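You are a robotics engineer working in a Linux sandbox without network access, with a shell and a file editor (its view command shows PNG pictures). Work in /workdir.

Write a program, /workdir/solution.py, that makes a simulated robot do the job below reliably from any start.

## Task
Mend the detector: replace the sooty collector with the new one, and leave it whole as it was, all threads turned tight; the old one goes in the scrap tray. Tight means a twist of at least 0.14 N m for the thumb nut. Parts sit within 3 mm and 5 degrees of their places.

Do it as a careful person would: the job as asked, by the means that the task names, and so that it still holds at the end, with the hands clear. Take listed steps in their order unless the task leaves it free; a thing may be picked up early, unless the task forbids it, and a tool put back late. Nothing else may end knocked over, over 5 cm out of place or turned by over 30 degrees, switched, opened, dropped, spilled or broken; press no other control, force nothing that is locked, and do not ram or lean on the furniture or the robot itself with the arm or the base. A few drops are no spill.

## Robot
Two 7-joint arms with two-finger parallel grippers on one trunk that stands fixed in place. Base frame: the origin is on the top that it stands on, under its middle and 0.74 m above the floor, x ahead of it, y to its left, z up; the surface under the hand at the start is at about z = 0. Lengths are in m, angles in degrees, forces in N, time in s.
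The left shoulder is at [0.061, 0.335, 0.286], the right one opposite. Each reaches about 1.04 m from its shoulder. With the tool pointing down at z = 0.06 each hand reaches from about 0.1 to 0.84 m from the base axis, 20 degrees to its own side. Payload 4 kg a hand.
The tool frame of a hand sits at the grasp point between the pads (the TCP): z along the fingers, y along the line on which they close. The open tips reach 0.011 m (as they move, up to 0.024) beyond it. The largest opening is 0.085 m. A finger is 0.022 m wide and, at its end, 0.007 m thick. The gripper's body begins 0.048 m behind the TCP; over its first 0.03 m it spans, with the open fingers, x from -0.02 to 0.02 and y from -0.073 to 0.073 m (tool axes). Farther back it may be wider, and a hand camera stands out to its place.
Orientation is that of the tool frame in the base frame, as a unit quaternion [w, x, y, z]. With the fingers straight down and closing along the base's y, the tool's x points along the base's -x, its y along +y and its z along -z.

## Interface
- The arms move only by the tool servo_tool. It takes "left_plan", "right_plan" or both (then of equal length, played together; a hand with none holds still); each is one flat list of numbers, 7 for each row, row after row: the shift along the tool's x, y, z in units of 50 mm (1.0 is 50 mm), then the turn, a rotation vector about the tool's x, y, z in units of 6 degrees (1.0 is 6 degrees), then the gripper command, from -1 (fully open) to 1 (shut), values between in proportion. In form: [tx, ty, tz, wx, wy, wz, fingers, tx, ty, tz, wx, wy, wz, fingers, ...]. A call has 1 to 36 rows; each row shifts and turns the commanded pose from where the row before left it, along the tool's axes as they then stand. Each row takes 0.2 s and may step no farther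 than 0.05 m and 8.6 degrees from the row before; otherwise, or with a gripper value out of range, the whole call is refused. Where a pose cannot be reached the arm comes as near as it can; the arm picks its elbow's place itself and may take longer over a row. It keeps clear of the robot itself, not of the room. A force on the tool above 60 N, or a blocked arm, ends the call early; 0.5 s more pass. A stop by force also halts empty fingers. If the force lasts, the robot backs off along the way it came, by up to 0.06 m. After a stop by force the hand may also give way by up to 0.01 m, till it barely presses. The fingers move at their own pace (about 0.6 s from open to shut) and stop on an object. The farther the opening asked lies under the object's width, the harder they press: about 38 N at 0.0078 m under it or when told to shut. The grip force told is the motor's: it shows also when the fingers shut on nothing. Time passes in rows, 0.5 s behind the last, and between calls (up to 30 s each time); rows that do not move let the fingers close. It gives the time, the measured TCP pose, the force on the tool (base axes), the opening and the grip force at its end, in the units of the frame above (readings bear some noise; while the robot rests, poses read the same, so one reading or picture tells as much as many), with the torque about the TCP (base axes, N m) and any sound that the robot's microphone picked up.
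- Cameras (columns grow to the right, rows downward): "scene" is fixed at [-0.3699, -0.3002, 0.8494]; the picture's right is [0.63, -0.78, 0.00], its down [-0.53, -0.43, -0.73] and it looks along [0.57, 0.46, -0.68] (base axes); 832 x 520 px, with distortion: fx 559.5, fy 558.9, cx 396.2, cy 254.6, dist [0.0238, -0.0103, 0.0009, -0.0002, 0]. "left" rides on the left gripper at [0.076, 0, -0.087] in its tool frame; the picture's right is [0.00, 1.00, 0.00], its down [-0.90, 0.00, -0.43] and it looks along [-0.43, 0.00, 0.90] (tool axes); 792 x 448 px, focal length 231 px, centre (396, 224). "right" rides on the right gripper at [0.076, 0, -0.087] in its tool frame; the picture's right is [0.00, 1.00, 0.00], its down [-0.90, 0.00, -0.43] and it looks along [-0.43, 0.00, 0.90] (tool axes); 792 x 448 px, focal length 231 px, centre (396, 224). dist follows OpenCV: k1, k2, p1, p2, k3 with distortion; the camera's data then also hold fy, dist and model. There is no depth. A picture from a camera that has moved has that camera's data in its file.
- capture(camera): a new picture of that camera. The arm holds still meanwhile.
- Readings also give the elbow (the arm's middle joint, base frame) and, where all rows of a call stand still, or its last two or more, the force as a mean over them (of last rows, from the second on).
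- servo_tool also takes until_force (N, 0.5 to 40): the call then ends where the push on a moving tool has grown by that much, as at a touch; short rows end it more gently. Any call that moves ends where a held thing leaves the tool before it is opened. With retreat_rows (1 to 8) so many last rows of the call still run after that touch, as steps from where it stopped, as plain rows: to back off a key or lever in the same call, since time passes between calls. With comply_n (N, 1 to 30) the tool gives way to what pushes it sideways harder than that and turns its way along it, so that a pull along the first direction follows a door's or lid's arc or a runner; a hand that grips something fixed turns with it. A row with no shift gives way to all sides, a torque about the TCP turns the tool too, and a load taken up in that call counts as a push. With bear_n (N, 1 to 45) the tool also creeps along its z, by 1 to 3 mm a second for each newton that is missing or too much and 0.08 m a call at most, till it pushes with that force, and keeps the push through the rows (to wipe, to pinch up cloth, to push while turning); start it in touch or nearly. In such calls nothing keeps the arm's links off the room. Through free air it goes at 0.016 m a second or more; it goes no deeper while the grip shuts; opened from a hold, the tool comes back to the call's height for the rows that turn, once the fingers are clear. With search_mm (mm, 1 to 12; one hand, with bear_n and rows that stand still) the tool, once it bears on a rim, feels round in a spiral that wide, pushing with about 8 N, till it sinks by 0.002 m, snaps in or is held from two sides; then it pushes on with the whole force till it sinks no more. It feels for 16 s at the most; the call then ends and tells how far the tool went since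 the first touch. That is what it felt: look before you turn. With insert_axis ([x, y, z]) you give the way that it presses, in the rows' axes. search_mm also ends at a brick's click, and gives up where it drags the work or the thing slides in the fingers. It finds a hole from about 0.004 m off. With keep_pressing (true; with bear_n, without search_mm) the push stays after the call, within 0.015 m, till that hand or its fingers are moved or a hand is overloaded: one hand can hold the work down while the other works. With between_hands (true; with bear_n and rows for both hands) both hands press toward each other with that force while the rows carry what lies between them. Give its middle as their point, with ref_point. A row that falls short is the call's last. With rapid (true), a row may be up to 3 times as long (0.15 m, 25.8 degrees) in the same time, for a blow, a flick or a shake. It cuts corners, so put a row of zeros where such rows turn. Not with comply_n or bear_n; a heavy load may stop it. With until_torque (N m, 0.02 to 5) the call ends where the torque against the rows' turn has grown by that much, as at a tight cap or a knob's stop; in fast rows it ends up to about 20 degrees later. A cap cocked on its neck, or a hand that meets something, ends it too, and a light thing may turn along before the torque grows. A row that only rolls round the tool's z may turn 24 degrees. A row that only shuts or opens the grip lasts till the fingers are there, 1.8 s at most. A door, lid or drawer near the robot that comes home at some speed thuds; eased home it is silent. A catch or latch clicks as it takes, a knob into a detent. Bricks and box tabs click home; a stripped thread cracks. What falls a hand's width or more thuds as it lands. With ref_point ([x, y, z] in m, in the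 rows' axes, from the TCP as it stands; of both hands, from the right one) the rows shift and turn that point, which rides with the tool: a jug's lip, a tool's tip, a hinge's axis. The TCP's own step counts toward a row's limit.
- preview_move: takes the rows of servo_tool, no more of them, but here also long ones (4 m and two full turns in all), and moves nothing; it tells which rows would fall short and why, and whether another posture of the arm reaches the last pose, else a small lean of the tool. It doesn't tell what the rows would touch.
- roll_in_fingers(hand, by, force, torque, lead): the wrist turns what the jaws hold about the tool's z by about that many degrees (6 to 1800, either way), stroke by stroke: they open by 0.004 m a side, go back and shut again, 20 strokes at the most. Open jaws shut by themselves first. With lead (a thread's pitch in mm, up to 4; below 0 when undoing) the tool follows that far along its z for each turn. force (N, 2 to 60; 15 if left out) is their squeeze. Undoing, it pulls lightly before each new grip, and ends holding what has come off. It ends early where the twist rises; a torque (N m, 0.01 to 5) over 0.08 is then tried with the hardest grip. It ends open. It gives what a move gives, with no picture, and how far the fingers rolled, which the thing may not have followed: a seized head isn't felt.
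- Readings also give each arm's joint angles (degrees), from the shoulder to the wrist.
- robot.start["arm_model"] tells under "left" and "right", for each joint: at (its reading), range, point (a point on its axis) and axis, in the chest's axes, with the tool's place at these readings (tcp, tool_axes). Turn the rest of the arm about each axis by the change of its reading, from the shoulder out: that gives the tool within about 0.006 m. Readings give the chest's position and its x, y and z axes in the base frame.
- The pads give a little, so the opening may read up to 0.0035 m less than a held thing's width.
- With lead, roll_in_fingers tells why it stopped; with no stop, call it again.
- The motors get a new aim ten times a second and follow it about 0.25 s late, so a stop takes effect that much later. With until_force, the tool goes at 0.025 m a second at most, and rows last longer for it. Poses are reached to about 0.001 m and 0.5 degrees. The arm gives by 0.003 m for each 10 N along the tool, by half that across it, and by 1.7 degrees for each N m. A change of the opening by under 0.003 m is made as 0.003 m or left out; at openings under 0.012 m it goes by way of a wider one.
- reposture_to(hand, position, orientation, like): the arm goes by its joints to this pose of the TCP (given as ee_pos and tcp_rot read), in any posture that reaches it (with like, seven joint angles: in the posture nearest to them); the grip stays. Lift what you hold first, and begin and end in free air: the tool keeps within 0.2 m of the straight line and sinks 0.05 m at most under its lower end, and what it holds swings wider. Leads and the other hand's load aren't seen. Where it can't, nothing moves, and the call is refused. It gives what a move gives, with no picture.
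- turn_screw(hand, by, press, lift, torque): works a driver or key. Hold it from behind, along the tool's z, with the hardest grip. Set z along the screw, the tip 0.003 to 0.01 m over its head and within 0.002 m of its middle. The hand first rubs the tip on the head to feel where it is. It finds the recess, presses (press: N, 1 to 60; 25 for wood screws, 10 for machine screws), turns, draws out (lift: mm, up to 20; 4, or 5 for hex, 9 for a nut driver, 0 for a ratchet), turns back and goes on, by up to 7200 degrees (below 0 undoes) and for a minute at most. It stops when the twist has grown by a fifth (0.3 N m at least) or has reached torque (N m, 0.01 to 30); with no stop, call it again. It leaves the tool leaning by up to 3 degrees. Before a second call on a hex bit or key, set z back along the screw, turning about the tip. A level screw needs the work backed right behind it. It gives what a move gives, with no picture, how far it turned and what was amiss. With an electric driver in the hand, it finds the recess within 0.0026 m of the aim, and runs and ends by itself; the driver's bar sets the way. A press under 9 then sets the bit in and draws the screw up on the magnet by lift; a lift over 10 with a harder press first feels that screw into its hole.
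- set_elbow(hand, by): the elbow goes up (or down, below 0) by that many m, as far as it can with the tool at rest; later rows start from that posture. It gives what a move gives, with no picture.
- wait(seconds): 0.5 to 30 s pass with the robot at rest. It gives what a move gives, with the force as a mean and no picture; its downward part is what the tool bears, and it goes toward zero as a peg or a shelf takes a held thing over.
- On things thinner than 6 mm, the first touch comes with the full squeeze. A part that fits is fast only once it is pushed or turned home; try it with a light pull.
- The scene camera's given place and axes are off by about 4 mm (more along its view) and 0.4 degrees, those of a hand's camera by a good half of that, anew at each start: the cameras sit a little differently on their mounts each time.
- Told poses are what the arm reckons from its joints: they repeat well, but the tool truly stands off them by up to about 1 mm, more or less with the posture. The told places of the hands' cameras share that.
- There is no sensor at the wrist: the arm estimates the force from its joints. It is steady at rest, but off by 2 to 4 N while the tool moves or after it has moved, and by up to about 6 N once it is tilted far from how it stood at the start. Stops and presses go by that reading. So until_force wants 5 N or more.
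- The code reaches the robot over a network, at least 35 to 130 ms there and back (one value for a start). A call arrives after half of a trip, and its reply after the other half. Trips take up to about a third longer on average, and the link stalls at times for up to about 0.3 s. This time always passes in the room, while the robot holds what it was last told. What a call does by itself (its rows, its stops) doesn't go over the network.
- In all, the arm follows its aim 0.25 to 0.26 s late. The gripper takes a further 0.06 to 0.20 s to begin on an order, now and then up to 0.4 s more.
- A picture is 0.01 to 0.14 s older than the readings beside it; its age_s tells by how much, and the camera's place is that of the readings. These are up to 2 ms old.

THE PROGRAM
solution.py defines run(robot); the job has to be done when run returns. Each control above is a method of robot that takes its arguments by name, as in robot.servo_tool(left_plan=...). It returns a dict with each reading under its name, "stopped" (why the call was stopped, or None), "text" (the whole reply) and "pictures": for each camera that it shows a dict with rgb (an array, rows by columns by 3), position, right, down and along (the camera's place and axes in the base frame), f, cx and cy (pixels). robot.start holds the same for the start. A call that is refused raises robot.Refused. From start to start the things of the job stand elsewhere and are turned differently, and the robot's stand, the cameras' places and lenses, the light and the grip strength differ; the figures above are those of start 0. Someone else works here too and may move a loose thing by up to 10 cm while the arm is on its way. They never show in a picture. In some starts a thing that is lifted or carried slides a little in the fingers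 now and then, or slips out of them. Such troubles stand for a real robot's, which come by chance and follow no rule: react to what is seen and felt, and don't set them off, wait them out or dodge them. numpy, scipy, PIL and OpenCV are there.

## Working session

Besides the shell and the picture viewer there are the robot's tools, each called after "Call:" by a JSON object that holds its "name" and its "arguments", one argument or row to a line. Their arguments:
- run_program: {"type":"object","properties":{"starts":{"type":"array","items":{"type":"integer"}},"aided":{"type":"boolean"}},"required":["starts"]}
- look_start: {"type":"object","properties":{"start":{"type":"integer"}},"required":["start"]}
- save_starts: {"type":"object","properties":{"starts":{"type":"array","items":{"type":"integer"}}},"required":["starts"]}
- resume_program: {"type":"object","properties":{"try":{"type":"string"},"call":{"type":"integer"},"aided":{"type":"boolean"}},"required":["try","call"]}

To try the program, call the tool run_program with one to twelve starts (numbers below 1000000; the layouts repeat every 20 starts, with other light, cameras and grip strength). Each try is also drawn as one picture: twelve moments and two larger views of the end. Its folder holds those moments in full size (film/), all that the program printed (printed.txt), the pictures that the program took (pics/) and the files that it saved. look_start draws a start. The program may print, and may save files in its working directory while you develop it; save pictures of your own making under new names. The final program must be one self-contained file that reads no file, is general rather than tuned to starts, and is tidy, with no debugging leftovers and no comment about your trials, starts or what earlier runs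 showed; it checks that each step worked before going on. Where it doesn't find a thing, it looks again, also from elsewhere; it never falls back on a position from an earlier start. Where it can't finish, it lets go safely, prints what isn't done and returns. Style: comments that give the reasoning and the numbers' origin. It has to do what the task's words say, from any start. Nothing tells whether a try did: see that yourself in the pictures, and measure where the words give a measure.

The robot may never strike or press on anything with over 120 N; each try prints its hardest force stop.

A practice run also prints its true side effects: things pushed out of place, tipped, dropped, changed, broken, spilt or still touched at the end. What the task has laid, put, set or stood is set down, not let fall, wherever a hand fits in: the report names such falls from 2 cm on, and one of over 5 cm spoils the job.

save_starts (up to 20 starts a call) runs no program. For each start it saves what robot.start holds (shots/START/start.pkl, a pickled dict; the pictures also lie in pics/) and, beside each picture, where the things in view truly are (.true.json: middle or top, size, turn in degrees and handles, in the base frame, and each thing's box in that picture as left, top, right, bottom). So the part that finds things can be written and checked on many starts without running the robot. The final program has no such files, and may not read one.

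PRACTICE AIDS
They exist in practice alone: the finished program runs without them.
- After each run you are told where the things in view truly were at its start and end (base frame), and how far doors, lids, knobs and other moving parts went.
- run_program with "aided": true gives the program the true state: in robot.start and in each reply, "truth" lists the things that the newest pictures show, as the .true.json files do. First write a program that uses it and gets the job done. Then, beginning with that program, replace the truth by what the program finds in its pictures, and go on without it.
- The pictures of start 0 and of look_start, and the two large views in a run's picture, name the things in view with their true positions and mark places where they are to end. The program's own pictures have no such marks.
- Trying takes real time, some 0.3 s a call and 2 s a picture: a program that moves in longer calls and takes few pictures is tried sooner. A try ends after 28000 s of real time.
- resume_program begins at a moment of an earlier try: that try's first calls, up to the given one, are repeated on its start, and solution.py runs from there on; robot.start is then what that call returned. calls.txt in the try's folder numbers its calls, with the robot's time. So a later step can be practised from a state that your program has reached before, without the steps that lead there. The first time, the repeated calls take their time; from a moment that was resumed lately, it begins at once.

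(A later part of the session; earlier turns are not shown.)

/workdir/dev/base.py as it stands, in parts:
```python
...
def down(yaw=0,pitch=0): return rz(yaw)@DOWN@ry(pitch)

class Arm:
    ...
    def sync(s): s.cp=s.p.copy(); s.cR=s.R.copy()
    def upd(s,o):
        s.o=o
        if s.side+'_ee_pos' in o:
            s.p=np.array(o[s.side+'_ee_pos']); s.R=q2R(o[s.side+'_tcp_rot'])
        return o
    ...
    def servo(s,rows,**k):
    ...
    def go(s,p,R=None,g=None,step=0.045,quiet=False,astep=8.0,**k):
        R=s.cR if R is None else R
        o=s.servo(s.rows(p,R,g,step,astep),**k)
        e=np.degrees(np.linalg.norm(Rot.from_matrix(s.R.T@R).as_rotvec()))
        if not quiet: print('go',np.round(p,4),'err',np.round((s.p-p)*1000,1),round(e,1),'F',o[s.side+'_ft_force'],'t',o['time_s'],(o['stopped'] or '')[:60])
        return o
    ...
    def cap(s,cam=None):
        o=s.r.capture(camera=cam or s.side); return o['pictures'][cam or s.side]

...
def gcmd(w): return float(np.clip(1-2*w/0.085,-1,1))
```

```bash
cat /workdir/runs/012*/printed.txt | grep -v "^left\|^chest" | cut -c1-330; tail -2 /workdir/runs/012*/calls.txt
```

```text
go [ 0.3405 -0.2186  0.0388] err [-0.8  0.4  0.7] 0.2 F [0.6, 1.3, 0.3] t 772.1 
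go [ 0.34  -0.219  0.025] err [ 0.  -0.4  0. ] 0.1 F [-0.5, 1.6, 1.2] t 773.1 
grip t 774.9 p [0.3402, -0.2191, 0.025] q [-0.001, 0.708, 0.707, 0.001] F [1.0, 1.8, 1.3] M [-0.21, 0.04, -0.01] w 0.042 gf 37.9 stop None []
   T clamp plate [0.34, -0.219, 0.005] [0.128, 0.042, 0.01] -90.0 0 [0.0, 0.01]
go [ 0.34  -0.219  0.16 ] err [-0.6 -0.2 -0.1] 0.1 F [2.9, -0.4, -1.6] t 776.5 
lift t 776.5 p [0.3394, -0.2192, 0.1599] q [-0.001, 0.708, 0.707, 0.0] F [2.9, -0.4, -1.6] M [0.08, 0.38, -0.08] w 0.042 gf 38.4 stop None []
   T clamp plate [0.339, -0.219, 0.14] [0.128, 0.042, 0.01] -90.0 0 [0.135, 0.145]
go [0.138 0.135 0.15 ] err [ 0.4 -1.   1. ] 0.1 F [0.0, -0.1, 1.3] t 779.9 
over t 779.9 p [0.1384, 0.134, 0.151] q [-0.001, 0.708, 0.707, 0.0] F [0.0, -0.1, 1.3] M [0.14, -0.18, 0.09] w 0.042 gf 37.9 stop None []
   T clamp plate [0.139, 0.134, 0.131] [0.128, 0.042, 0.01] -90.0 0 [0.126, 0.136]
go [0.1374 0.135  0.145 ] err [ 1.1 -0.6  1.1] 0.2 F [1.3, 0.8, 1.8] t 780.7 
go [0.1374 0.135  0.1   ] err [ 0.7 -0.3  5.1] 0.1 F [1.2, -3.6, 6.3] t 784.4 
rel t 785.8 p [0.138, 0.1348, 0.1051] q [-0.001, 0.708, 0.707, 0.0] F [0.8, -1.3, -0.2] M [0.46, 0.16, 0.07] w 0.0604 gf 0.2 stop None []
   T clamp plate [0.138, 0.135, 0.085] [0.128, 0.042, 0.01] -90.0 0 [0.08, 0.09]
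go [0.138 0.135 0.16 ] err [ 0.7 -0.6  0.9] 0.1 F [1.4, 2.1, 1.5] t 787.6 
go [ 0.22  -0.019  0.026] err [ 0.  -0.3  0. ] 0.3 F [1.3, 0.8, -0.4] t 794.3 
go [0.138 0.185 0.132] err [0.5 0.2 1.3] 0.3 F [2.5, 1.8, 1.1] t 800.0 
over t 800.0 p [0.1385, 0.1852, 0.1333] q [-0.002, -0.001, 1.0, 0.0] F [2.5, 1.8, 1.1] M [-0.35, 0.32, -0.09] w 0.0212 gf 38.2 stop None []
   T thumb nut [0.138, 0.185, 0.115] [0.022, 0.022, 0.014] -45.0 1 [0.107, 0.122]
   T thumb nut [0.221, -0.069, 0.007] [0.022, 0.022, 0.014] -45.0 0 [0.0, 0.014]
go [0.138 0.185 0.112] err [0.1 0.1 9.7] 0.3 F [2.4, 1.5, 0.9] t 802.8 stopped in row 10 (right hand): the force on the tool change
touch t 802.8 p [0.1381, 0.1851, 0.1217] q [-0.002, -0.001, 1.0, 0.0] F [2.4, 1.5, 0.9] M [-0.13, 0.38, 0.12] w 0.0212 gf 38.3 stop stopped in row 10 (right hand): the force on the tool changed by as much as was asked; the commanded pose now lies on the row's line, as far along as the tool got ["stopped in row 10 (right hand): t
   T thumb nut [0.138, 0.185, 0.103] [0.022, 0.022, 0.014] -45.0 0 [0.096, 0.11]
   T thumb nut [0.221, -0.069, 0.007] [0.022, 0.022, 0.014] -45.0 0 [0.0, 0.014]
roll t 865.9 p [0.1381, 0.1859, 0.1193] q [0.006, -0.641, 0.767, 0.007] F [1.5, 0.2, 0.5] M [0.04, 0.18, 0.0] w 0.0324 gf 0.1 stop None ['fingers rolled: 1000.0', 'strokes: 6']
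   T thumb nut [0.138, 0.185, 0.1] [0.022, 0.022, 0.014] 34.0 0 [0.093, 0.107]
   T thumb nut [0.221, -0.069, 0.007] [0.022, 0.022, 0.014] -45.0 0 [0.0, 0.014]
46.53956484794617
roll t 936.2 p [0.1374, 0.1841, 0.1157] q [0.011, -0.64, 0.768, 0.002] F [1.6, 0.0, 0.9] M [0.09, 0.1, 0.05] w 0.032 gf 0.1 stop None ['fingers rolled: 900.0', 'strokes: 6']
   T thumb nut [0.138, 0.185, 0.098] [0.022, 0.022, 0.014] -145.0 0 [0.091, 0.105]
   T thumb nut [0.221, -0.069, 0.007] [0.022, 0.022, 0.014] -45.0 0 [0.0, 0.014]
46.95447540283203
roll t 986.2 p [0.1372, 0.1846, 0.1142] q [-0.004, 0.975, 0.222, 0.006] F [2.1, 1.2, 0.9] M [0.02, 0.14, -0.07] w 0.032 gf 0.1 stop the twist at the wrist rose to the torque asked for ['fingers rolled: 450.0', 'strokes: 5', 'stopped: the twist at the wrist rose to the torque asked for']
   T thumb nut [0.138, 0.185, 0.096] [0.022, 0.022, 0.014] 101.0 0 [0.089, 0.103]
   T thumb nut [0.221, -0.069, 0.007] [0.022, 0.022, 0.014] -45.0 0 [0.0, 0.014]
35.12510538101196
time_s: 986.2
right_ee_pos: [0.1372, 0.1846, 0.1142]
right_tcp_rot: [-0.004, 0.975, 0.222, 0.006]
right_ft_force: [2.1, 1.2, 0.9]
right_mean force: [1.99, 1.02, 1.03]
right_moment: [0.02, 0.14, -0.07]
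right_opening: 0.032
right_grip_force: 0.1
right_joint angles: [78.6, 39.3, -5.0, 87.7, 4.6, 52.5, -59.6]
right_elbow: [0.1182, -0.07, 0.612]
fingers rolled: 450.0
strokes: 5
stopped: the twist at the wrist rose to the torque asked for
go [0.1372 0.1846 0.1442] err [ 0.1 -0.2 -4.9] 26.8 F [1.1, 0.4, 0.7] t 990.4 stopped in row 17 (right hand): the held thing left the tool
go [ 0.221 -0.069  0.026] err [-0.3 -0.2 -0.2] 0.2 F [2.9, -0.2, 0.1] t 996.0 
go [0.138 0.085 0.132] err [ 0.  -0.2  0.1] 0.3 F [3.2, 0.6, 1.4] t 1000.7 
over t 1000.7 p [0.138, 0.0848, 0.1321] q [0.001, -0.257, 0.966, 0.001] F [3.2, 0.6, 1.4] M [0.11, 0.23, 0.12] w 0.0212 gf 37.6 stop None []
   T thumb nut [0.138, 0.185, 0.097] [0.022, 0.022, 0.014] -145.0 0 [0.09, 0.104]
   T thumb nut [0.138, 0.085, 0.113] [0.022, 0.022, 0.014] -15.0 0 [0.106, 0.12]
go [0.138 0.085 0.112] err [-0.1  0.2  9.5] 0.3 F [2.0, -0.6, 0.7] t 1003.0 stopped in row 7 (right hand): the force on the tool changed
touch t 1003.0 p [0.1379, 0.0852, 0.1215] q [0.001, -0.257, 0.966, 0.001] F [2.0, -0.6, 0.7] M [0.3, 0.17, 0.16] w 0.0212 gf 37.5 stop stopped in row 7 (right hand): the force on the tool changed by as much as was asked; the commanded pose now lies on the row's line, as far along as the tool got ["stopped in row 7 (right hand): 
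   T thumb nut [0.138, 0.185, 0.097] [0.022, 0.022, 0.014] -145.0 0 [0.09, 0.104]
   T thumb nut [0.138, 0.085, 0.103] [0.022, 0.022, 0.014] -15.0 0 [0.096, 0.11]
stroke 0 t 1005.5 p [0.1378, 0.0851, 0.1211] q [0.0, 0.708, 0.706, 0.001] F [1.3, 1.4, -0.5] M [-0.22, -0.11, 0.19] w 0.0212 gf 37.6 stop None []
   T thumb nut [0.138, 0.185, 0.097] [0.022, 0.022, 0.014] -145.0 0 [0.09, 0.104]
   T thumb nut [0.138, 0.085, 0.103] [0.022, 0.022, 0.014] -135.0 0 [0.096, 0.11]
5.5641844272613525
stroke 1 t 1011.3 p [0.1379, 0.085, 0.1211] q [-0.001, 0.71, 0.704, 0.002] F [2.4, -0.6, 1.7] M [0.2, -0.02, 0.11] w 0.0212 gf 37.5 stop None []
   T thumb nut [0.138, 0.185, 0.097] [0.022, 0.022, 0.014] -145.0 0 [0.09, 0.104]
   T thumb nut [0.138, 0.085, 0.102] [0.022, 0.022, 0.014] 105.0 0 [0.095, 0.109]
4.624926328659058
stroke 2 t 1017.4 p [0.1379, 0.0844, 0.1207] q [-0.001, 0.709, 0.705, 0.0] F [4.4, -0.5, 1.8] M [-0.08, 0.27, 0.07] w 0.0212 gf 37.9 stop None []
   T thumb nut [0.138, 0.185, 0.097] [0.022, 0.022, 0.014] -145.0 0 [0.09, 0.104]
   T thumb nut [0.138, 0.085, 0.102] [0.022, 0.022, 0.014] -15.0 0 [0.095, 0.109]
4.243213891983032
stroke 3 t 1023.3 p [0.1381, 0.0847, 0.12] q [-0.002, 0.709, 0.705, 0.001] F [2.5, 0.3, -1.3] M [0.07, 0.25, 0.14] w 0.0212 gf 37.7 stop None []
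   T thumb nut [0.138, 0.185, 0.097] [0.022, 0.022, 0.014] -145.0 0 [0.09, 0.104]
   T thumb nut [0.138, 0.085, 0.102] [0.022, 0.022, 0.014] -135.0 0 [0.095, 0.109]
4.037251949310303
stroke 4 t 1029.0 p [0.138, 0.0848, 0.12] q [-0.002, 0.708, 0.706, 0.001] F [1.4, 0.5, 0.8] M [0.03, 0.03, 0.05] w 0.0212 gf 37.6 stop None []
   T thumb nut [0.138, 0.185, 0.097] [0.022, 0.022, 0.014] -145.0 0 [0.09, 0.104]
   T thumb nut [0.138, 0.085, 0.101] [0.022, 0.022, 0.014] 105.0 0 [0.094, 0.108]
4.195457220077515
stroke 5 t 1034.8 p [0.1381, 0.0853, 0.1196] q [-0.002, 0.708, 0.706, -0.001] F [3.4, 0.2, 0.0] M [0.36, 0.2, 0.08] w 0.0212 gf 37.6 stop None []
   T thumb nut [0.138, 0.185, 0.097] [0.022, 0.022, 0.014] -145.0 0 [0.09, 0.104]
   T thumb nut [0.138, 0.085, 0.101] [0.022, 0.022, 0.014] -15.0 0 [0.094, 0.108]
4.120194435119629
stroke 6 t 1041.4 p [0.1378, 0.0853, 0.1193] q [-0.002, 0.708, 0.706, -0.001] F [3.7, 0.1, 1.0] M [0.07, 0.25, 0.01] w 0.0212 gf 37.9 stop None []
   T thumb nut [0.138, 0.185, 0.097] [0.022, 0.022, 0.014] -145.0 0 [0.09, 0.104]
   T thumb nut [0.138, 0.085, 0.101] [0.022, 0.022, 0.014] -135.0 0 [0.094, 0.108]
4.983378887176514
stroke 7 t 1047.1 p [0.1382, 0.0847, 0.1191] q [-0.002, 0.708, 0.706, 0.001] F [0.3, 0.2, 2.2] M [-0.11, -0.28, -0.02] w 0.0212 gf 38.0 stop None []
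   T thumb nut [0.138, 0.185, 0.097] [0.022, 0.022, 0.014] -145.0 0 [0.09, 0.104]
   T thumb nut [0.138, 0.085, 0.1] [0.022, 0.022, 0.014] 105.0 0 [0.093, 0.107]
3.9649906158447266
stroke 8 t 1053.5 p [0.138, 0.0848, 0.1192] q [-0.002, 0.708, 0.706, -0.001] F [0.8, 0.7, 1.0] M [-0.12, -0.14, 0.01] w 0.0212 gf 37.6 stop None []
   T thumb nut [0.138, 0.185, 0.097] [0.022, 0.022, 0.014] -145.0 0 [0.09, 0.104]
   T thumb nut [0.138, 0.085, 0.1] [0.022, 0.022, 0.014] -15.0 0 [0.093, 0.107]
4.489882230758667
stroke 9 t 1059.3 p [0.138, 0.0849, 0.1186] q [0.0, 0.708, 0.706, -0.001] F [3.5, -1.3, 1.1] M [0.09, 0.25, 0.09] w 0.0212 gf 38.0 stop None []
   T thumb nut [0.138, 0.185, 0.097] [0.022, 0.022, 0.014] -145.0 0 [0.09, 0.104]
   T thumb nut [0.138, 0.085, 0.1] [0.022, 0.022, 0.014] -135.0 0 [0.093, 0.107]
3.9936647415161133
stroke 10 t 1065.2 p [0.1381, 0.0852, 0.1182] q [-0.002, 0.708, 0.706, -0.001] F [3.0, 0.5, 0.1] M [0.05, 0.3, 0.04] w 0.0212 gf 37.4 stop None []
   T thumb nut [0.138, 0.185, 0.097] [0.022, 0.022, 0.014] -145.0 0 [0.09, 0.104]
   T thumb nut [0.138, 0.085, 0.099] [0.022, 0.022, 0.014] 105.0 0 [0.092, 0.106]
4.063451528549194
stroke 11 t 1071.4 p [0.138, 0.085, 0.1179] q [-0.001, 0.708, 0.706, 0.001] F [1.9, 0.7, -0.5] M [-0.09, -0.06, 0.08] w 0.0212 gf 37.8 stop None []
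   T thumb nut [0.138, 0.185, 0.097] [0.022, 0.022, 0.014] -145.0 0 [0.09, 0.104]
   T thumb nut [0.138, 0.085, 0.099] [0.022, 0.022, 0.014] -15.0 0 [0.092, 0.106]
4.4896416664123535
stroke 12 t 1077.2 p [0.1378, 0.0848, 0.1176] q [0.0, 0.709, 0.705, 0.001] F [2.8, -1.4, 2.2] M [0.29, 0.12, 0.05] w 0.0212 gf 37.5 stop None []
   T thumb nut [0.138, 0.185, 0.097] [0.022, 0.022, 0.014] -145.0 0 [0.09, 0.104]
   T thumb nut [0.138, 0.085, 0.099] [0.022, 0.022, 0.014] -135.0 0 [0.092, 0.106]
5.107743740081787
stroke 13 t 1083.1 p [0.1381, 0.0848, 0.1172] q [-0.002, 0.71, 0.705, -0.002] F [4.6, 0.8, 2.2] M [-0.11, 0.31, 0.08] w 0.0212 gf 37.9 stop None []
   T thumb nut [0.138, 0.185, 0.097] [0.022, 0.022, 0.014] -145.0 0 [0.09, 0.104]
   T thumb nut [0.138, 0.085, 0.098] [0.022, 0.022, 0.014] 105.0 0 [0.091, 0.105]
4.435497283935547
stroke 14 t 1089.5 p [0.138, 0.0848, 0.1175] q [-0.001, 0.708, 0.706, -0.002] F [3.0, 0.8, 0.4] M [-0.17, 0.35, -0.03] w 0.0212 gf 38.4 stop None []
   T thumb nut [0.138, 0.185, 0.097] [0.022, 0.022, 0.014] -145.0 0 [0.09, 0.104]
   T thumb nut [0.138, 0.085, 0.098] [0.022, 0.022, 0.014] -15.0 0 [0.091, 0.105]
5.1591126918792725
stroke 15 t 1095.4 p [0.1379, 0.0845, 0.1169] q [-0.001, 0.71, 0.705, 0.0] F [3.0, 0.9, 0.7] M [-0.25, 0.16, -0.03] w 0.0212 gf 37.6 stop None []
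   T thumb nut [0.138, 0.185, 0.097] [0.022, 0.022, 0.014] -145.0 0 [0.09, 0.104]
   T thumb nut [0.138, 0.085, 0.098] [0.022, 0.022, 0.014] -135.0 0 [0.091, 0.105]
5.65918493270874
stroke 16 t 1101.4 p [0.138, 0.0848, 0.1161] q [0.001, 0.709, 0.705, 0.001] F [2.7, 0.8, 0.5] M [-0.18, -0.14, 0.13] w 0.0212 gf 38.2 stop None []
   T thumb nut [0.138, 0.185, 0.097] [0.022, 0.022, 0.014] -145.0 0 [0.09, 0.104]
   T thumb nut [0.138, 0.085, 0.097] [0.022, 0.022, 0.014] 105.0 0 [0.09, 0.104]
5.151365518569946
stroke 17 t 1107.4 p [0.1379, 0.0846, 0.1161] q [-0.001, 0.707, 0.707, 0.001] F [3.9, 0.8, 0.5] M [-0.08, 0.34, 0.16] w 0.0212 gf 37.3 stop None []
   T thumb nut [0.138, 0.185, 0.097] [0.022, 0.022, 0.014] -145.0 0 [0.09, 0.104]
   T thumb nut [0.138, 0.085, 0.097] [0.022, 0.022, 0.014] -13.0 0 [0.09, 0.104]
4.702877521514893
stroke 18 t 1112.3 p [0.1382, 0.0849, 0.1155] q [-0.001, -0.115, 0.993, 0.0] F [0.5, 2.0, 0.3] M [-0.03, -0.03, -0.15] w 0.0212 gf 37.5 stop stopped in row 3 (right hand): the torque grew by the amount asked; the commanded pose is now the measured one ['stopped in row 3 (right hand): the torque grew by the amount asked; the comm
   T thumb nut [0.138, 0.185, 0.097] [0.022, 0.022, 0.014] -145.0 0 [0.09, 0.104]
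   T thumb nut [0.138, 0.085, 0.097] [0.022, 0.022, 0.014] -32.0 0 [0.09, 0.104]
3.142594337463379
go [0.1382 0.0849 0.1455] err [-0.2  0.  -0.3] 0.6 F [0.1, 2.9, 1.2] t 1116.0 
end t 1116.0 p [0.138, 0.0849, 0.1452] q [-0.001, -0.264, 0.965, -0.001] F [0.1, 2.9, 1.2] M [-0.37, -0.04, 0.08] w 0.0304 gf 0.0 stop None []
   T thumb nut [0.138, 0.185, 0.097] [0.022, 0.022, 0.014] -145.0 0 [0.09, 0.104]
   T thumb nut [0.138, 0.085, 0.097] [0.022, 0.022, 0.014] -32.0 0 [0.09, 0.104]
371 1116.0 s servo_tool
372 1116.1 s capture
```

```bash
cd /workdir; cat > dev/e11.py <<'EOF'
def run(robot):
    A=Arm(robot,'right')
    def grip(g): A.servo([[0]*6+[g]])
    def nut(): return min([t for t in A.o['truth'] if 'nut' in t['name']],key=lambda t:np.linalg.norm(np.array(t['centre'])-A.p))
    def yaw(R): return round(float(np.degrees(np.arctan2(-R[1,0],-R[0,0]))),1)
    def step(d,n):
        for i in range(n):
            o=A.servo([[0,0,0,0,0,d/6,A.g],[0]*6+[A.g],[0]*6+[A.g]])
            t=nut(); print(d,'cmd',yaw(A.cR),'meas',yaw(A.R),'nut',t['yaw'],t['centre'][2],'Mz',o['right_moment'][2],'Fz',o['right_ft_force'][2],o['right_opening'],[l for l in o['text'].split('\n') if 'sound' in l or 'hear' in l or 'stop' in l])
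    A.go([0.25,0.0,0.3],down(0));A.go([0.138,0.185,0.16],down(-60),g=gcmd(0.04)); A.cap(); A.go([0.138,0.185,0.116],step=0.02)
    step(-2,3); step(2,3); grip(1); print('gripped')
    step(-2,14); step(-10,3); step(10,3); step(2,14); step(3,20); step(10,4)
    grip(gcmd(0.04)); print('open'); step(2,1); A.go(A.cp+[0,0,0.04]); print(A.o['text'])
EOF
cat dev/base.py dev/e11.py > solution.py
```

```text
(no output)
```

Call:
{"name": "run_program", "arguments": {
  "starts": [0],
  "aided": true
}}

```text
start 0: the program ran to its end; ended at 92 s after 72 calls; force stops 0; side effects: none; picture: runs/013_start0/film.png
truly, at the start (base frame, m): new collector middle [0.115, 0.047, 0.022], turned -99.0 degrees; detector chimney middle [0.138, 0.135, 0.083], turned -90.0 degrees; clamp plate middle [0.138, 0.135, 0.085], turned -90.0 degrees; thumb nut middle [0.138, 0.185, 0.097], turned -90.0 degrees; thumb nut middle [0.138, 0.085, 0.097], turned -90.0 degrees; scrap tray top [0.118, -0.165, 0.004], turned -90.0 degrees; leaflet middle [0.392, 0.1, 0.133], turned -102.0 degrees; scrap tray middle [0.118, -0.165, 0.013], turned -90.0 degrees
truly, at the end (base frame, m): new collector middle [0.115, 0.047, 0.022], turned -99.0 degrees; detector chimney middle [0.138, 0.135, 0.083], turned -90.0 degrees; clamp plate middle [0.138, 0.135, 0.085], turned -90.0 degrees; thumb nut middle [0.138, 0.185, 0.097], turned -173.0 degrees; thumb nut middle [0.138, 0.085, 0.097], turned -90.0 degrees; scrap tray top [0.118, -0.165, 0.004], turned -90.0 degrees; leaflet middle [0.392, 0.1, 0.133], turned -102.0 degrees; scrap tray middle [0.118, -0.165, 0.013], turned -90.0 degrees
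.0 0.022 []
3 cmd -63.0 meas -63.1 nut -93.0 0.097 Mz 0.12 Fz -0.5 0.022 []
3 cmd -66.0 meas -65.7 nut -96.0 0.097 Mz 0.15 Fz -0.6 0.022 []
3 cmd -69.0 meas -68.9 nut -99.0 0.097 Mz 0.12 Fz 0.5 0.022 []
3 cmd -72.0 meas -71.9 nut -102.0 0.097 Mz 0.13 Fz 0.0 0.022 []
3 cmd -75.0 meas -74.9 nut -105.0 0.097 Mz 0.1 Fz 0.7 0.022 []
3 cmd -78.0 meas -78.0 nut -108.0 0.097 Mz 0.14 Fz 0.4 0.022 []
3 cmd -81.0 meas -80.9 nut -111.0 0.097 Mz 0.16 Fz 1.1 0.022 []
3 cmd -84.0 meas -83.8 nut -114.0 0.097 Mz 0.12 Fz -1.2 0.022 []
3 cmd -87.0 meas -86.9 nut -117.0 0.097 Mz 0.09 Fz -3.9 0.022 []
3 cmd -90.0 meas -89.8 nut -120.0 0.097 Mz 0.18 Fz -3.1 0.022 []
3 cmd -93.0 meas -92.9 nut -123.0 0.097 Mz 0.06 Fz -3.1 0.022 []
3 cmd -96.0 meas -95.7 nut -125.0 0.097 Mz 0.06 Fz -3.0 0.022 []
3 cmd -99.0 meas -98.9 nut -129.0 0.097 Mz 0.07 Fz -3.4 0.022 []
3 cmd -102.0 meas -101.8 nut -131.0 0.097 Mz 0.13 Fz -3.9 0.022 []
3 cmd -105.0 meas -105.0 nut -134.0 0.097 Mz 0.12 Fz -3.6 0.022 []
3 cmd -108.0 meas -107.8 nut -137.0 0.097 Mz 0.09 Fz -1.3 0.022 []
3 cmd -111.0 meas -110.8 nut -140.0 0.097 Mz 0.03 Fz -2.1 0.022 []
3 cmd -114.0 meas -113.8 nut -143.0 0.097 Mz 0.05 Fz -3.0 0.022 []
3 cmd -117.0 meas -116.7 nut -144.0 0.097 Mz 0.02 Fz -1.5 0.022 []
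3 cmd -120.0 meas -120.0 nut -145.0 0.097 Mz -0.01 Fz -4.5 0.0216 []
10 cmd -130.0 meas -129.9 nut -146.0 0.097 Mz 0.05 Fz -1.3 0.0212 []
10 cmd -140.0 meas -139.7 nut -154.0 0.097 Mz 0.17 Fz -1.4 0.0212 []
10 cmd -150.0 meas -149.7 nut -164.0 0.097 Mz 0.05 Fz 0.1 0.0212 []
10 cmd -160.0 meas -159.7 nut -173.0 0.097 Mz 0.06 Fz 0.7 0.0212 []
open
2 cmd -162.0 meas -161.8 nut -173.0 0.097 Mz 0.01 Fz 1.4 0.0404 []
go [0.138 0.185 0.156] err [ 0.4  0.2 -0.2] 0.4 F [2.1, 0.2, 0.9] t 91.5 
time_s: 91.5
left_ee_pos: [0.4346, 0.4521, 0.3962]
left_tcp_rot: [0.0, -0.001, 1.0, 0.0]
left_ft_force: [-0.5, -0.2, 0.0]
left_moment: [0.02, -0.1, -0.01]
left_opening: 0.0852
left_grip_force: 0.1
left_joint angles: [13.4, 12.1, 41.3, 78.9, -8.0, 91.9, -153.1]
left_elbow: [0.1521, 0.315, 0.6958]
right_ee_pos: [0.1384, 0.1852, 0.1558]
right_tcp_rot: [-0.002, 0.987, 0.159, -0.001]
right_ft_force: [2.1, 0.2, 0.9]
right_moment: [0.08, 0.21, -0.09]
right_opening: 0.0404
right_grip_force: 0.0
right_joint angles: [100.6, 38.8, 33.1, 85.2, -22.9, 62.5, -44.5]
right_elbow: [0.017, -0.0668, 0.612]
right joints allow a turn about the tool's z of: [80.0, -280.0]
chest position: [0.0001, 0.0, 0.2856]
chest axes: [[1.0, 0.0, 0.0], [0.0, 1.0, 0.0], [0.0, 0.0, 1.0]]
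```

```bash
cat /workdir/runs/013*/printed.txt | grep -v "^left\|^chest" | cut -c1-130
```

```text
go [0.25 0.   0.3 ] err [-0.5 -0.3  0.1] 0.2 F [1.8, 0.0, 0.7] t 1.4 
go [0.138 0.185 0.16 ] err [-0.1 -0.5 -1.7] 0.2 F [0.3, -0.6, -0.6] t 3.7 
go [0.138 0.185 0.116] err [ 0.4 -0.2 -0.3] 0.2 F [-1.1, 0.3, 0.5] t 5.1 
-2 cmd -58.0 meas -58.2 nut -90.0 0.097 Mz 0.12 Fz 1.8 0.0408 []
-2 cmd -56.0 meas -55.8 nut -90.0 0.097 Mz 0.11 Fz 1.1 0.0408 []
-2 cmd -54.0 meas -54.1 nut -90.0 0.097 Mz 0.11 Fz 1.6 0.0408 []
2 cmd -56.0 meas -55.8 nut -90.0 0.097 Mz 0.09 Fz 0.7 0.0408 []
2 cmd -58.0 meas -58.2 nut -90.0 0.097 Mz 0.09 Fz 0.4 0.0408 []
2 cmd -60.0 meas -60.1 nut -90.0 0.097 Mz 0.09 Fz -0.4 0.0408 []
gripped
-2 cmd -58.0 meas -58.0 nut -88.0 0.097 Mz 0.0 Fz 1.6 0.022 []
-2 cmd -56.0 meas -55.9 nut -86.0 0.097 Mz -0.07 Fz 1.1 0.022 []
-2 cmd -54.0 meas -54.1 nut -84.0 0.097 Mz -0.05 Fz 1.3 0.022 []
-2 cmd -52.0 meas -52.0 nut -82.0 0.097 Mz -0.05 Fz 1.0 0.022 []
-2 cmd -50.0 meas -49.9 nut -80.0 0.097 Mz -0.03 Fz 2.6 0.022 []
-2 cmd -48.0 meas -48.2 nut -78.0 0.097 Mz -0.02 Fz 1.1 0.022 []
-2 cmd -46.0 meas -45.9 nut -76.0 0.097 Mz 0.02 Fz 0.9 0.022 []
-2 cmd -44.0 meas -43.9 nut -74.0 0.097 Mz 0.03 Fz 0.0 0.022 []
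-2 cmd -42.0 meas -42.2 nut -72.0 0.097 Mz 0.05 Fz 0.8 0.022 []
-2 cmd -40.0 meas -39.9 nut -70.0 0.097 Mz 0.0 Fz 0.6 0.022 []
-2 cmd -38.0 meas -38.2 nut -68.0 0.097 Mz -0.04 Fz 0.4 0.022 []
-2 cmd -36.0 meas -36.2 nut -66.0 0.097 Mz 0.06 Fz 2.0 0.022 []
-2 cmd -34.0 meas -33.9 nut -64.0 0.097 Mz 0.1 Fz 1.6 0.022 []
-2 cmd -32.0 meas -32.3 nut -62.0 0.097 Mz 0.06 Fz 2.0 0.022 []
-10 cmd -22.0 meas -22.0 nut -52.0 0.097 Mz 0.06 Fz 1.6 0.022 []
-10 cmd -12.0 meas -12.1 nut -42.0 0.097 Mz 0.08 Fz 1.2 0.022 []
-10 cmd -2.0 meas -2.1 nut -32.0 0.097 Mz 0.08 Fz 1.4 0.022 []
10 cmd -12.0 meas -12.1 nut -42.0 0.097 Mz -0.03 Fz 0.9 0.022 []
10 cmd -22.0 meas -21.9 nut -52.0 0.097 Mz 0.09 Fz 0.6 0.022 []
10 cmd -32.0 meas -32.0 nut -62.0 0.097 Mz 0.09 Fz 0.5 0.022 []
2 cmd -34.0 meas -33.9 nut -64.0 0.097 Mz 0.07 Fz 1.2 0.022 []
2 cmd -36.0 meas -35.9 nut -66.0 0.097 Mz 0.08 Fz 1.9 0.022 []
2 cmd -38.0 meas -38.0 nut -68.0 0.097 Mz 0.11 Fz 0.9 0.022 []
2 cmd -40.0 meas -40.2 nut -70.0 0.097 Mz 0.07 Fz -0.6 0.022 []
2 cmd -42.0 meas -41.9 nut -72.0 0.097 Mz 0.07 Fz -0.6 0.022 []
2 cmd -44.0 meas -44.0 nut -74.0 0.097 Mz 0.13 Fz 1.2 0.022 []
2 cmd -46.0 meas -45.8 nut -76.0 0.097 Mz 0.15 Fz 0.8 0.022 []
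2 cmd -48.0 meas -48.0 nut -78.0 0.097 Mz 0.04 Fz 1.8 0.022 []
2 cmd -50.0 meas -50.1 nut -80.0 0.097 Mz 0.06 Fz 2.1 0.022 []
2 cmd -52.0 meas -51.8 nut -82.0 0.097 Mz 0.08 Fz 2.7 0.022 []
2 cmd -54.0 meas -53.7 nut -84.0 0.097 Mz 0.13 Fz 1.7 0.022 []
2 cmd -56.0 meas -55.8 nut -86.0 0.097 Mz 0.1 Fz 1.6 0.022 []
2 cmd -58.0 meas -58.0 nut -88.0 0.097 Mz 0.12 Fz 0.6 0.022 []
2 cmd -60.0 meas -60.0 nut -90.0 0.097 Mz 0.05 Fz -1.0 0.022 []
3 cmd -63.0 meas -63.1 nut -93.0 0.097 Mz 0.12 Fz -0.5 0.022 []
3 cmd -66.0 meas -65.7 nut -96.0 0.097 Mz 0.15 Fz -0.6 0.022 []
3 cmd -69.0 meas -68.9 nut -99.0 0.097 Mz 0.12 Fz 0.5 0.022 []
3 cmd -72.0 meas -71.9 nut -102.0 0.097 Mz 0.13 Fz 0.0 0.022 []
3 cmd -75.0 meas -74.9 nut -105.0 0.097 Mz 0.1 Fz 0.7 0.022 []
3 cmd -78.0 meas -78.0 nut -108.0 0.097 Mz 0.14 Fz 0.4 0.022 []
3 cmd -81.0 meas -80.9 nut -111.0 0.097 Mz 0.16 Fz 1.1 0.022 []
3 cmd -84.0 meas -83.8 nut -114.0 0.097 Mz 0.12 Fz -1.2 0.022 []
3 cmd -87.0 meas -86.9 nut -117.0 0.097 Mz 0.09 Fz -3.9 0.022 []
3 cmd -90.0 meas -89.8 nut -120.0 0.097 Mz 0.18 Fz -3.1 0.022 []
3 cmd -93.0 meas -92.9 nut -123.0 0.097 Mz 0.06 Fz -3.1 0.022 []
3 cmd -96.0 meas -95.7 nut -125.0 0.097 Mz 0.06 Fz -3.0 0.022 []
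3 cmd -99.0 meas -98.9 nut -129.0 0.097 Mz 0.07 Fz -3.4 0.022 []
3 cmd -102.0 meas -101.8 nut -131.0 0.097 Mz 0.13 Fz -3.9 0.022 []
3 cmd -105.0 meas -105.0 nut -134.0 0.097 Mz 0.12 Fz -3.6 0.022 []
3 cmd -108.0 meas -107.8 nut -137.0 0.097 Mz 0.09 Fz -1.3 0.022 []
3 cmd -111.0 meas -110.8 nut -140.0 0.097 Mz 0.03 Fz -2.1 0.022 []
3 cmd -114.0 meas -113.8 nut -143.0 0.097 Mz 0.05 Fz -3.0 0.022 []
3 cmd -117.0 meas -116.7 nut -144.0 0.097 Mz 0.02 Fz -1.5 0.022 []
3 cmd -120.0 meas -120.0 nut -145.0 0.097 Mz -0.01 Fz -4.5 0.0216 []
10 cmd -130.0 meas -129.9 nut -146.0 0.097 Mz 0.05 Fz -1.3 0.0212 []
10 cmd -140.0 meas -139.7 nut -154.0 0.097 Mz 0.17 Fz -1.4 0.0212 []
10 cmd -150.0 meas -149.7 nut -164.0 0.097 Mz 0.05 Fz 0.1 0.0212 []
10 cmd -160.0 meas -159.7 nut -173.0 0.097 Mz 0.06 Fz 0.7 0.0212 []
open
2 cmd -162.0 meas -161.8 nut -173.0 0.097 Mz 0.01 Fz 1.4 0.0404 []
go [0.138 0.185 0.156] err [ 0.4  0.2 -0.2] 0.4 F [2.1, 0.2, 0.9] t 91.5 
time_s: 91.5
right_ee_pos: [0.1384, 0.1852, 0.1558]
right_tcp_rot: [-0.002, 0.987, 0.159, -0.001]
right_ft_force: [2.1, 0.2, 0.9]
right_moment: [0.08, 0.21, -0.09]
right_opening: 0.0404
right_grip_force: 0.0
right_joint angles: [100.6, 38.8, 33.1, 85.2, -22.9, 62.5, -44.5]
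right_elbow: [0.017, -0.0668, 0.612]
right joints allow a turn about the tool's z of: [80.0, -280.0]
```

```bash
cd /workdir; cat > dev/e12.py <<'EOF'
def run(robot):
    A=Arm(robot,'right')
    def grip(g): A.servo([[0]*6+[g]])
    def nut(): return min([t for t in A.o['truth'] if 'nut' in t['name']],key=lambda t:np.linalg.norm(np.array(t['centre'])-A.p))
    def yaw(R): return round(float(np.degrees(np.arctan2(-R[1,0],-R[0,0]))),1)
    def P(tag):
        o=A.o;t=nut(); print(tag,'meas',yaw(A.R),'nut',t['yaw'],t['foot_top_z'],'Mz',o['right_moment'][2],'Fz',o['right_ft_force'][2],o['right_opening'],[l[:70] for l in o['text'].split('\n') if not l.startswith(('left','right','chest','time'))])
    def turn(d,n,**k):
        A.servo([[0,0,0,0,0,d/6,A.g]]*n,**k)
        if A.o['stopped']: A.cR=down(yaw(A.R))
        P(f'turn {d}x{n} {k}')
    A.go([0.25,0.0,0.3],down(0));A.go([0.138,0.185,0.16],down(0),g=gcmd(0.04)); A.cap(); A.go([0.138,0.185,0.116],step=0.02)
    grip(1); P('gripped')
    for th in (0.1,0.15,0.2,0.3,0.45):
        back=60-yaw(A.cR); turn(back/10,10)
        turn(5,36,until_torque=th)
    grip(gcmd(0.04)); A.go(A.cp+[0,0,0.04]); A.go([0.138,0.085,0.16],down(0)); A.go([0.138,0.085,0.116],step=0.02)
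    A.upd(robot.roll_in_fingers(hand='right',by=-90,lead=-1.0,torque=0.5,force=15)); P('undo')
    for th in (0.1,0.15,0.2,0.3,0.45,0.7):
        A.upd(robot.roll_in_fingers(hand='right',by=360,lead=1.0,torque=th,force=15)); P(f'roll {th}')
    A.sync(); A.go(A.cp+[0,0,0.04],g=gcmd(0.04))
EOF
cat dev/base.py dev/e12.py > solution.py
```

```text
(no output)
```

Call:
{"name": "run_program", "arguments": {
  "starts": [0],
  "aided": true
}}

```text
start 0: the program ran to its end; ended at 50 s after 27 calls; force stops 0; side effects: none; picture: runs/014_start0/film.png
truly, at the start (base frame, m): new collector middle [0.115, 0.047, 0.022], turned -99.0 degrees; detector chimney middle [0.138, 0.135, 0.083], turned -90.0 degrees; clamp plate middle [0.138, 0.135, 0.085], turned -90.0 degrees; thumb nut middle [0.138, 0.185, 0.097], turned -90.0 degrees; thumb nut middle [0.138, 0.085, 0.097], turned -90.0 degrees; scrap tray top [0.118, -0.165, 0.004], turned -90.0 degrees; leaflet middle [0.392, 0.1, 0.133], turned -102.0 degrees; scrap tray middle [0.118, -0.165, 0.013], turned -90.0 degrees
truly, at the end (base frame, m): new collector middle [0.115, 0.047, 0.022], turned -99.0 degrees; detector chimney middle [0.138, 0.135, 0.083], turned -90.0 degrees; clamp plate middle [0.138, 0.135, 0.085], turned -90.0 degrees; thumb nut middle [0.138, 0.185, 0.097], turned 158.0 degrees; thumb nut middle [0.138, 0.085, 0.097], turned -90.0 degrees; sooty collector middle [0.138, 0.135, 0.07], turned -90.0 degrees; scrap tray top [0.118, -0.165, 0.004], turned -90.0 degrees; leaflet middle [0.392, 0.1, 0.133], turned -102.0 degrees; scrap tray middle [0.118, -0.165, 0.013], turned -90.0 degrees
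gripped meas -0.2 nut -90.0 [0.09, 0.104] Mz 0.01 Fz 1.4 0.022 []
turn 6.0x10 {} meas -59.7 nut -149.0 [0.09, 0.104] Mz 0.19 Fz 2.3 0.022 []
turn 5x36 {'until_torque': 0.1} meas -62.9 nut -150.0 [0.09, 0.104] Mz -0.01 Fz 0.7 0.022 ['stopped in row 2 (right hand): the torque grew by the amount asked; th']
turn 12.290000000000001x10 {} meas 174.6 nut 142.0 [0.09, 0.104] Mz 0.21 Fz 2.0 0.022 []
turn 5x36 {'until_torque': 0.15} meas 155.5 nut 142.0 [0.09, 0.104] Mz -0.18 Fz 1.6 0.0212 ['stopped in row 6 (right hand): the torque grew by the amount asked; th']
turn -9.55x10 {} meas -109.0 nut -129.0 [0.09, 0.104] Mz 0.04 Fz 2.4 0.0216 []
turn 5x36 {'until_torque': 0.2} meas -126.6 nut -142.0 [0.09, 0.104] Mz -0.03 Fz 0.3 0.0212 ['stopped in row 5 (right hand): the torque grew by the amount asked; th']
turn 18.66x10 {} meas 55.1 nut 158.0 [0.09, 0.104] Mz -0.02 Fz 1.8 0.0212 []
turn 5x36 {'until_torque': 0.3} meas 55.0 nut 158.0 [0.09, 0.104] Mz -0.11 Fz 1.6 0.0212 []
turn 19.32x10 {} meas 55.0 nut 158.0 [0.09, 0.104] Mz -0.07 Fz 1.8 0.0212 []
turn 5x36 {'until_torque': 0.45} meas 55.0 nut 158.0 [0.09, 0.104] Mz -0.09 Fz 1.5 0.0212 []
go [0.138  0.1849 0.1548] err [-0.4 -0.3  0.1] 158.6 F [0.7, 0.7, -1.0] t 29.2 
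go [0.138 0.085 0.16 ] err [-18.2 146.9  -2.3] 129.3 F [1.7, 0.5, 0.6] t 31.9 
go [0.138 0.085 0.116] err [-18.5 147.4  -2.7] 129.1 F [1.9, 1.0, 1.1] t 33.1 
undo meas 129.2 nut 158.0 [0.09, 0.104] Mz 0.1 Fz 1.3 0.0 ['fingers rolled: 0.0', 'strokes: 0', 'stopped: the jaws are shut, and hold nothing']
roll 0.1 meas 129.2 nut 158.0 [0.09, 0.104] Mz 0.11 Fz 1.3 0.0 ['fingers rolled: 0.0', 'strokes: 0', 'stopped: the jaws are shut, and hold nothing']
roll 0.15 meas 129.2 nut 158.0 [0.09, 0.104] Mz 0.09 Fz 1.4 0.0 ['fingers rolled: 0.0', 'strokes: 0', 'stopped: the jaws are shut, and hold nothing']
roll 0.2 meas 129.2 nut 158.0 [0.09, 0.104] Mz 0.11 Fz 1.2 0.0 ['fingers rolled: 0.0', 'strokes: 0', 'stopped: the jaws are shut, and hold nothing']
roll 0.3 meas 129.2 nut 158.0 [0.09, 0.104] Mz 0.1 Fz 1.2 0.0 ['fingers rolled: 0.0', 'strokes: 0', 'stopped: the jaws are shut, and hold nothing']
roll 0.45 meas 129.2 nut 158.0 [0.09, 0.104] Mz 0.11 Fz 1.3 0.0 ['fingers rolled: 0.0', 'strokes: 0', 'stopped: the jaws are shut, and hold nothing']
roll 0.7 meas 129.2 nut 158.0 [0.09, 0.104] Mz 0.09 Fz 1.2 0.0 ['fingers rolled: 0.0', 'strokes: 0', 'stopped: the jaws are shut, and hold nothing']
go [0.1195 0.2321 0.1544] err [ 0.1  0.  -0.2] 0.0 F [1.4, 0.4, 2.2] t 49.7
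```

```bash
cat /workdir/runs/014*/printed.txt | grep -v "^left\|^chest" | cut -c1-250
```

```text
go [0.25 0.   0.3 ] err [ 0.1 -0.1 -0.6] 0.2 F [1.8, 0.4, 0.8] t 1.4 
go [0.138 0.185 0.16 ] err [-0.4  0.  -0.3] 0.2 F [0.8, 0.5, 1.4] t 3.5 
go [0.138 0.185 0.116] err [0.1 0.3 0. ] 0.3 F [-1.2, -1.0, 1.6] t 4.8 
gripped meas -0.2 nut -90.0 [0.09, 0.104] Mz 0.01 Fz 1.4 0.022 []
turn 6.0x10 {} meas -59.7 nut -149.0 [0.09, 0.104] Mz 0.19 Fz 2.3 0.022 []
turn 5x36 {'until_torque': 0.1} meas -62.9 nut -150.0 [0.09, 0.104] Mz -0.01 Fz 0.7 0.022 ['stopped in row 2 (right hand): the torque grew by the amount asked; th']
turn 12.290000000000001x10 {} meas 174.6 nut 142.0 [0.09, 0.104] Mz 0.21 Fz 2.0 0.022 []
turn 5x36 {'until_torque': 0.15} meas 155.5 nut 142.0 [0.09, 0.104] Mz -0.18 Fz 1.6 0.0212 ['stopped in row 6 (right hand): the torque grew by the amount asked; th']
turn -9.55x10 {} meas -109.0 nut -129.0 [0.09, 0.104] Mz 0.04 Fz 2.4 0.0216 []
turn 5x36 {'until_torque': 0.2} meas -126.6 nut -142.0 [0.09, 0.104] Mz -0.03 Fz 0.3 0.0212 ['stopped in row 5 (right hand): the torque grew by the amount asked; th']
turn 18.66x10 {} meas 55.1 nut 158.0 [0.09, 0.104] Mz -0.02 Fz 1.8 0.0212 []
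turn 5x36 {'until_torque': 0.3} meas 55.0 nut 158.0 [0.09, 0.104] Mz -0.11 Fz 1.6 0.0212 []
turn 19.32x10 {} meas 55.0 nut 158.0 [0.09, 0.104] Mz -0.07 Fz 1.8 0.0212 []
turn 5x36 {'until_torque': 0.45} meas 55.0 nut 158.0 [0.09, 0.104] Mz -0.09 Fz 1.5 0.0212 []
go [0.138  0.1849 0.1548] err [-0.4 -0.3  0.1] 158.6 F [0.7, 0.7, -1.0] t 29.2 
go [0.138 0.085 0.16 ] err [-18.2 146.9  -2.3] 129.3 F [1.7, 0.5, 0.6] t 31.9 
go [0.138 0.085 0.116] err [-18.5 147.4  -2.7] 129.1 F [1.9, 1.0, 1.1] t 33.1 
undo meas 129.2 nut 158.0 [0.09, 0.104] Mz 0.1 Fz 1.3 0.0 ['fingers rolled: 0.0', 'strokes: 0', 'stopped: the jaws are shut, and hold nothing']
roll 0.1 meas 129.2 nut 158.0 [0.09, 0.104] Mz 0.11 Fz 1.3 0.0 ['fingers rolled: 0.0', 'strokes: 0', 'stopped: the jaws are shut, and hold nothing']
roll 0.15 meas 129.2 nut 158.0 [0.09, 0.104] Mz 0.09 Fz 1.4 0.0 ['fingers rolled: 0.0', 'strokes: 0', 'stopped: the jaws are shut, and hold nothing']
roll 0.2 meas 129.2 nut 158.0 [0.09, 0.104] Mz 0.11 Fz 1.2 0.0 ['fingers rolled: 0.0', 'strokes: 0', 'stopped: the jaws are shut, and hold nothing']
roll 0.3 meas 129.2 nut 158.0 [0.09, 0.104] Mz 0.1 Fz 1.2 0.0 ['fingers rolled: 0.0', 'strokes: 0', 'stopped: the jaws are shut, and hold nothing']
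roll 0.45 meas 129.2 nut 158.0 [0.09, 0.104] Mz 0.11 Fz 1.3 0.0 ['fingers rolled: 0.0', 'strokes: 0', 'stopped: the jaws are shut, and hold nothing']
roll 0.7 meas 129.2 nut 158.0 [0.09, 0.104] Mz 0.09 Fz 1.2 0.0 ['fingers rolled: 0.0', 'strokes: 0', 'stopped: the jaws are shut, and hold nothing']
go [0.1195 0.2321 0.1544] err [ 0.1  0.  -0.2] 0.0 F [1.4, 0.4, 2.2] t 49.7 
```

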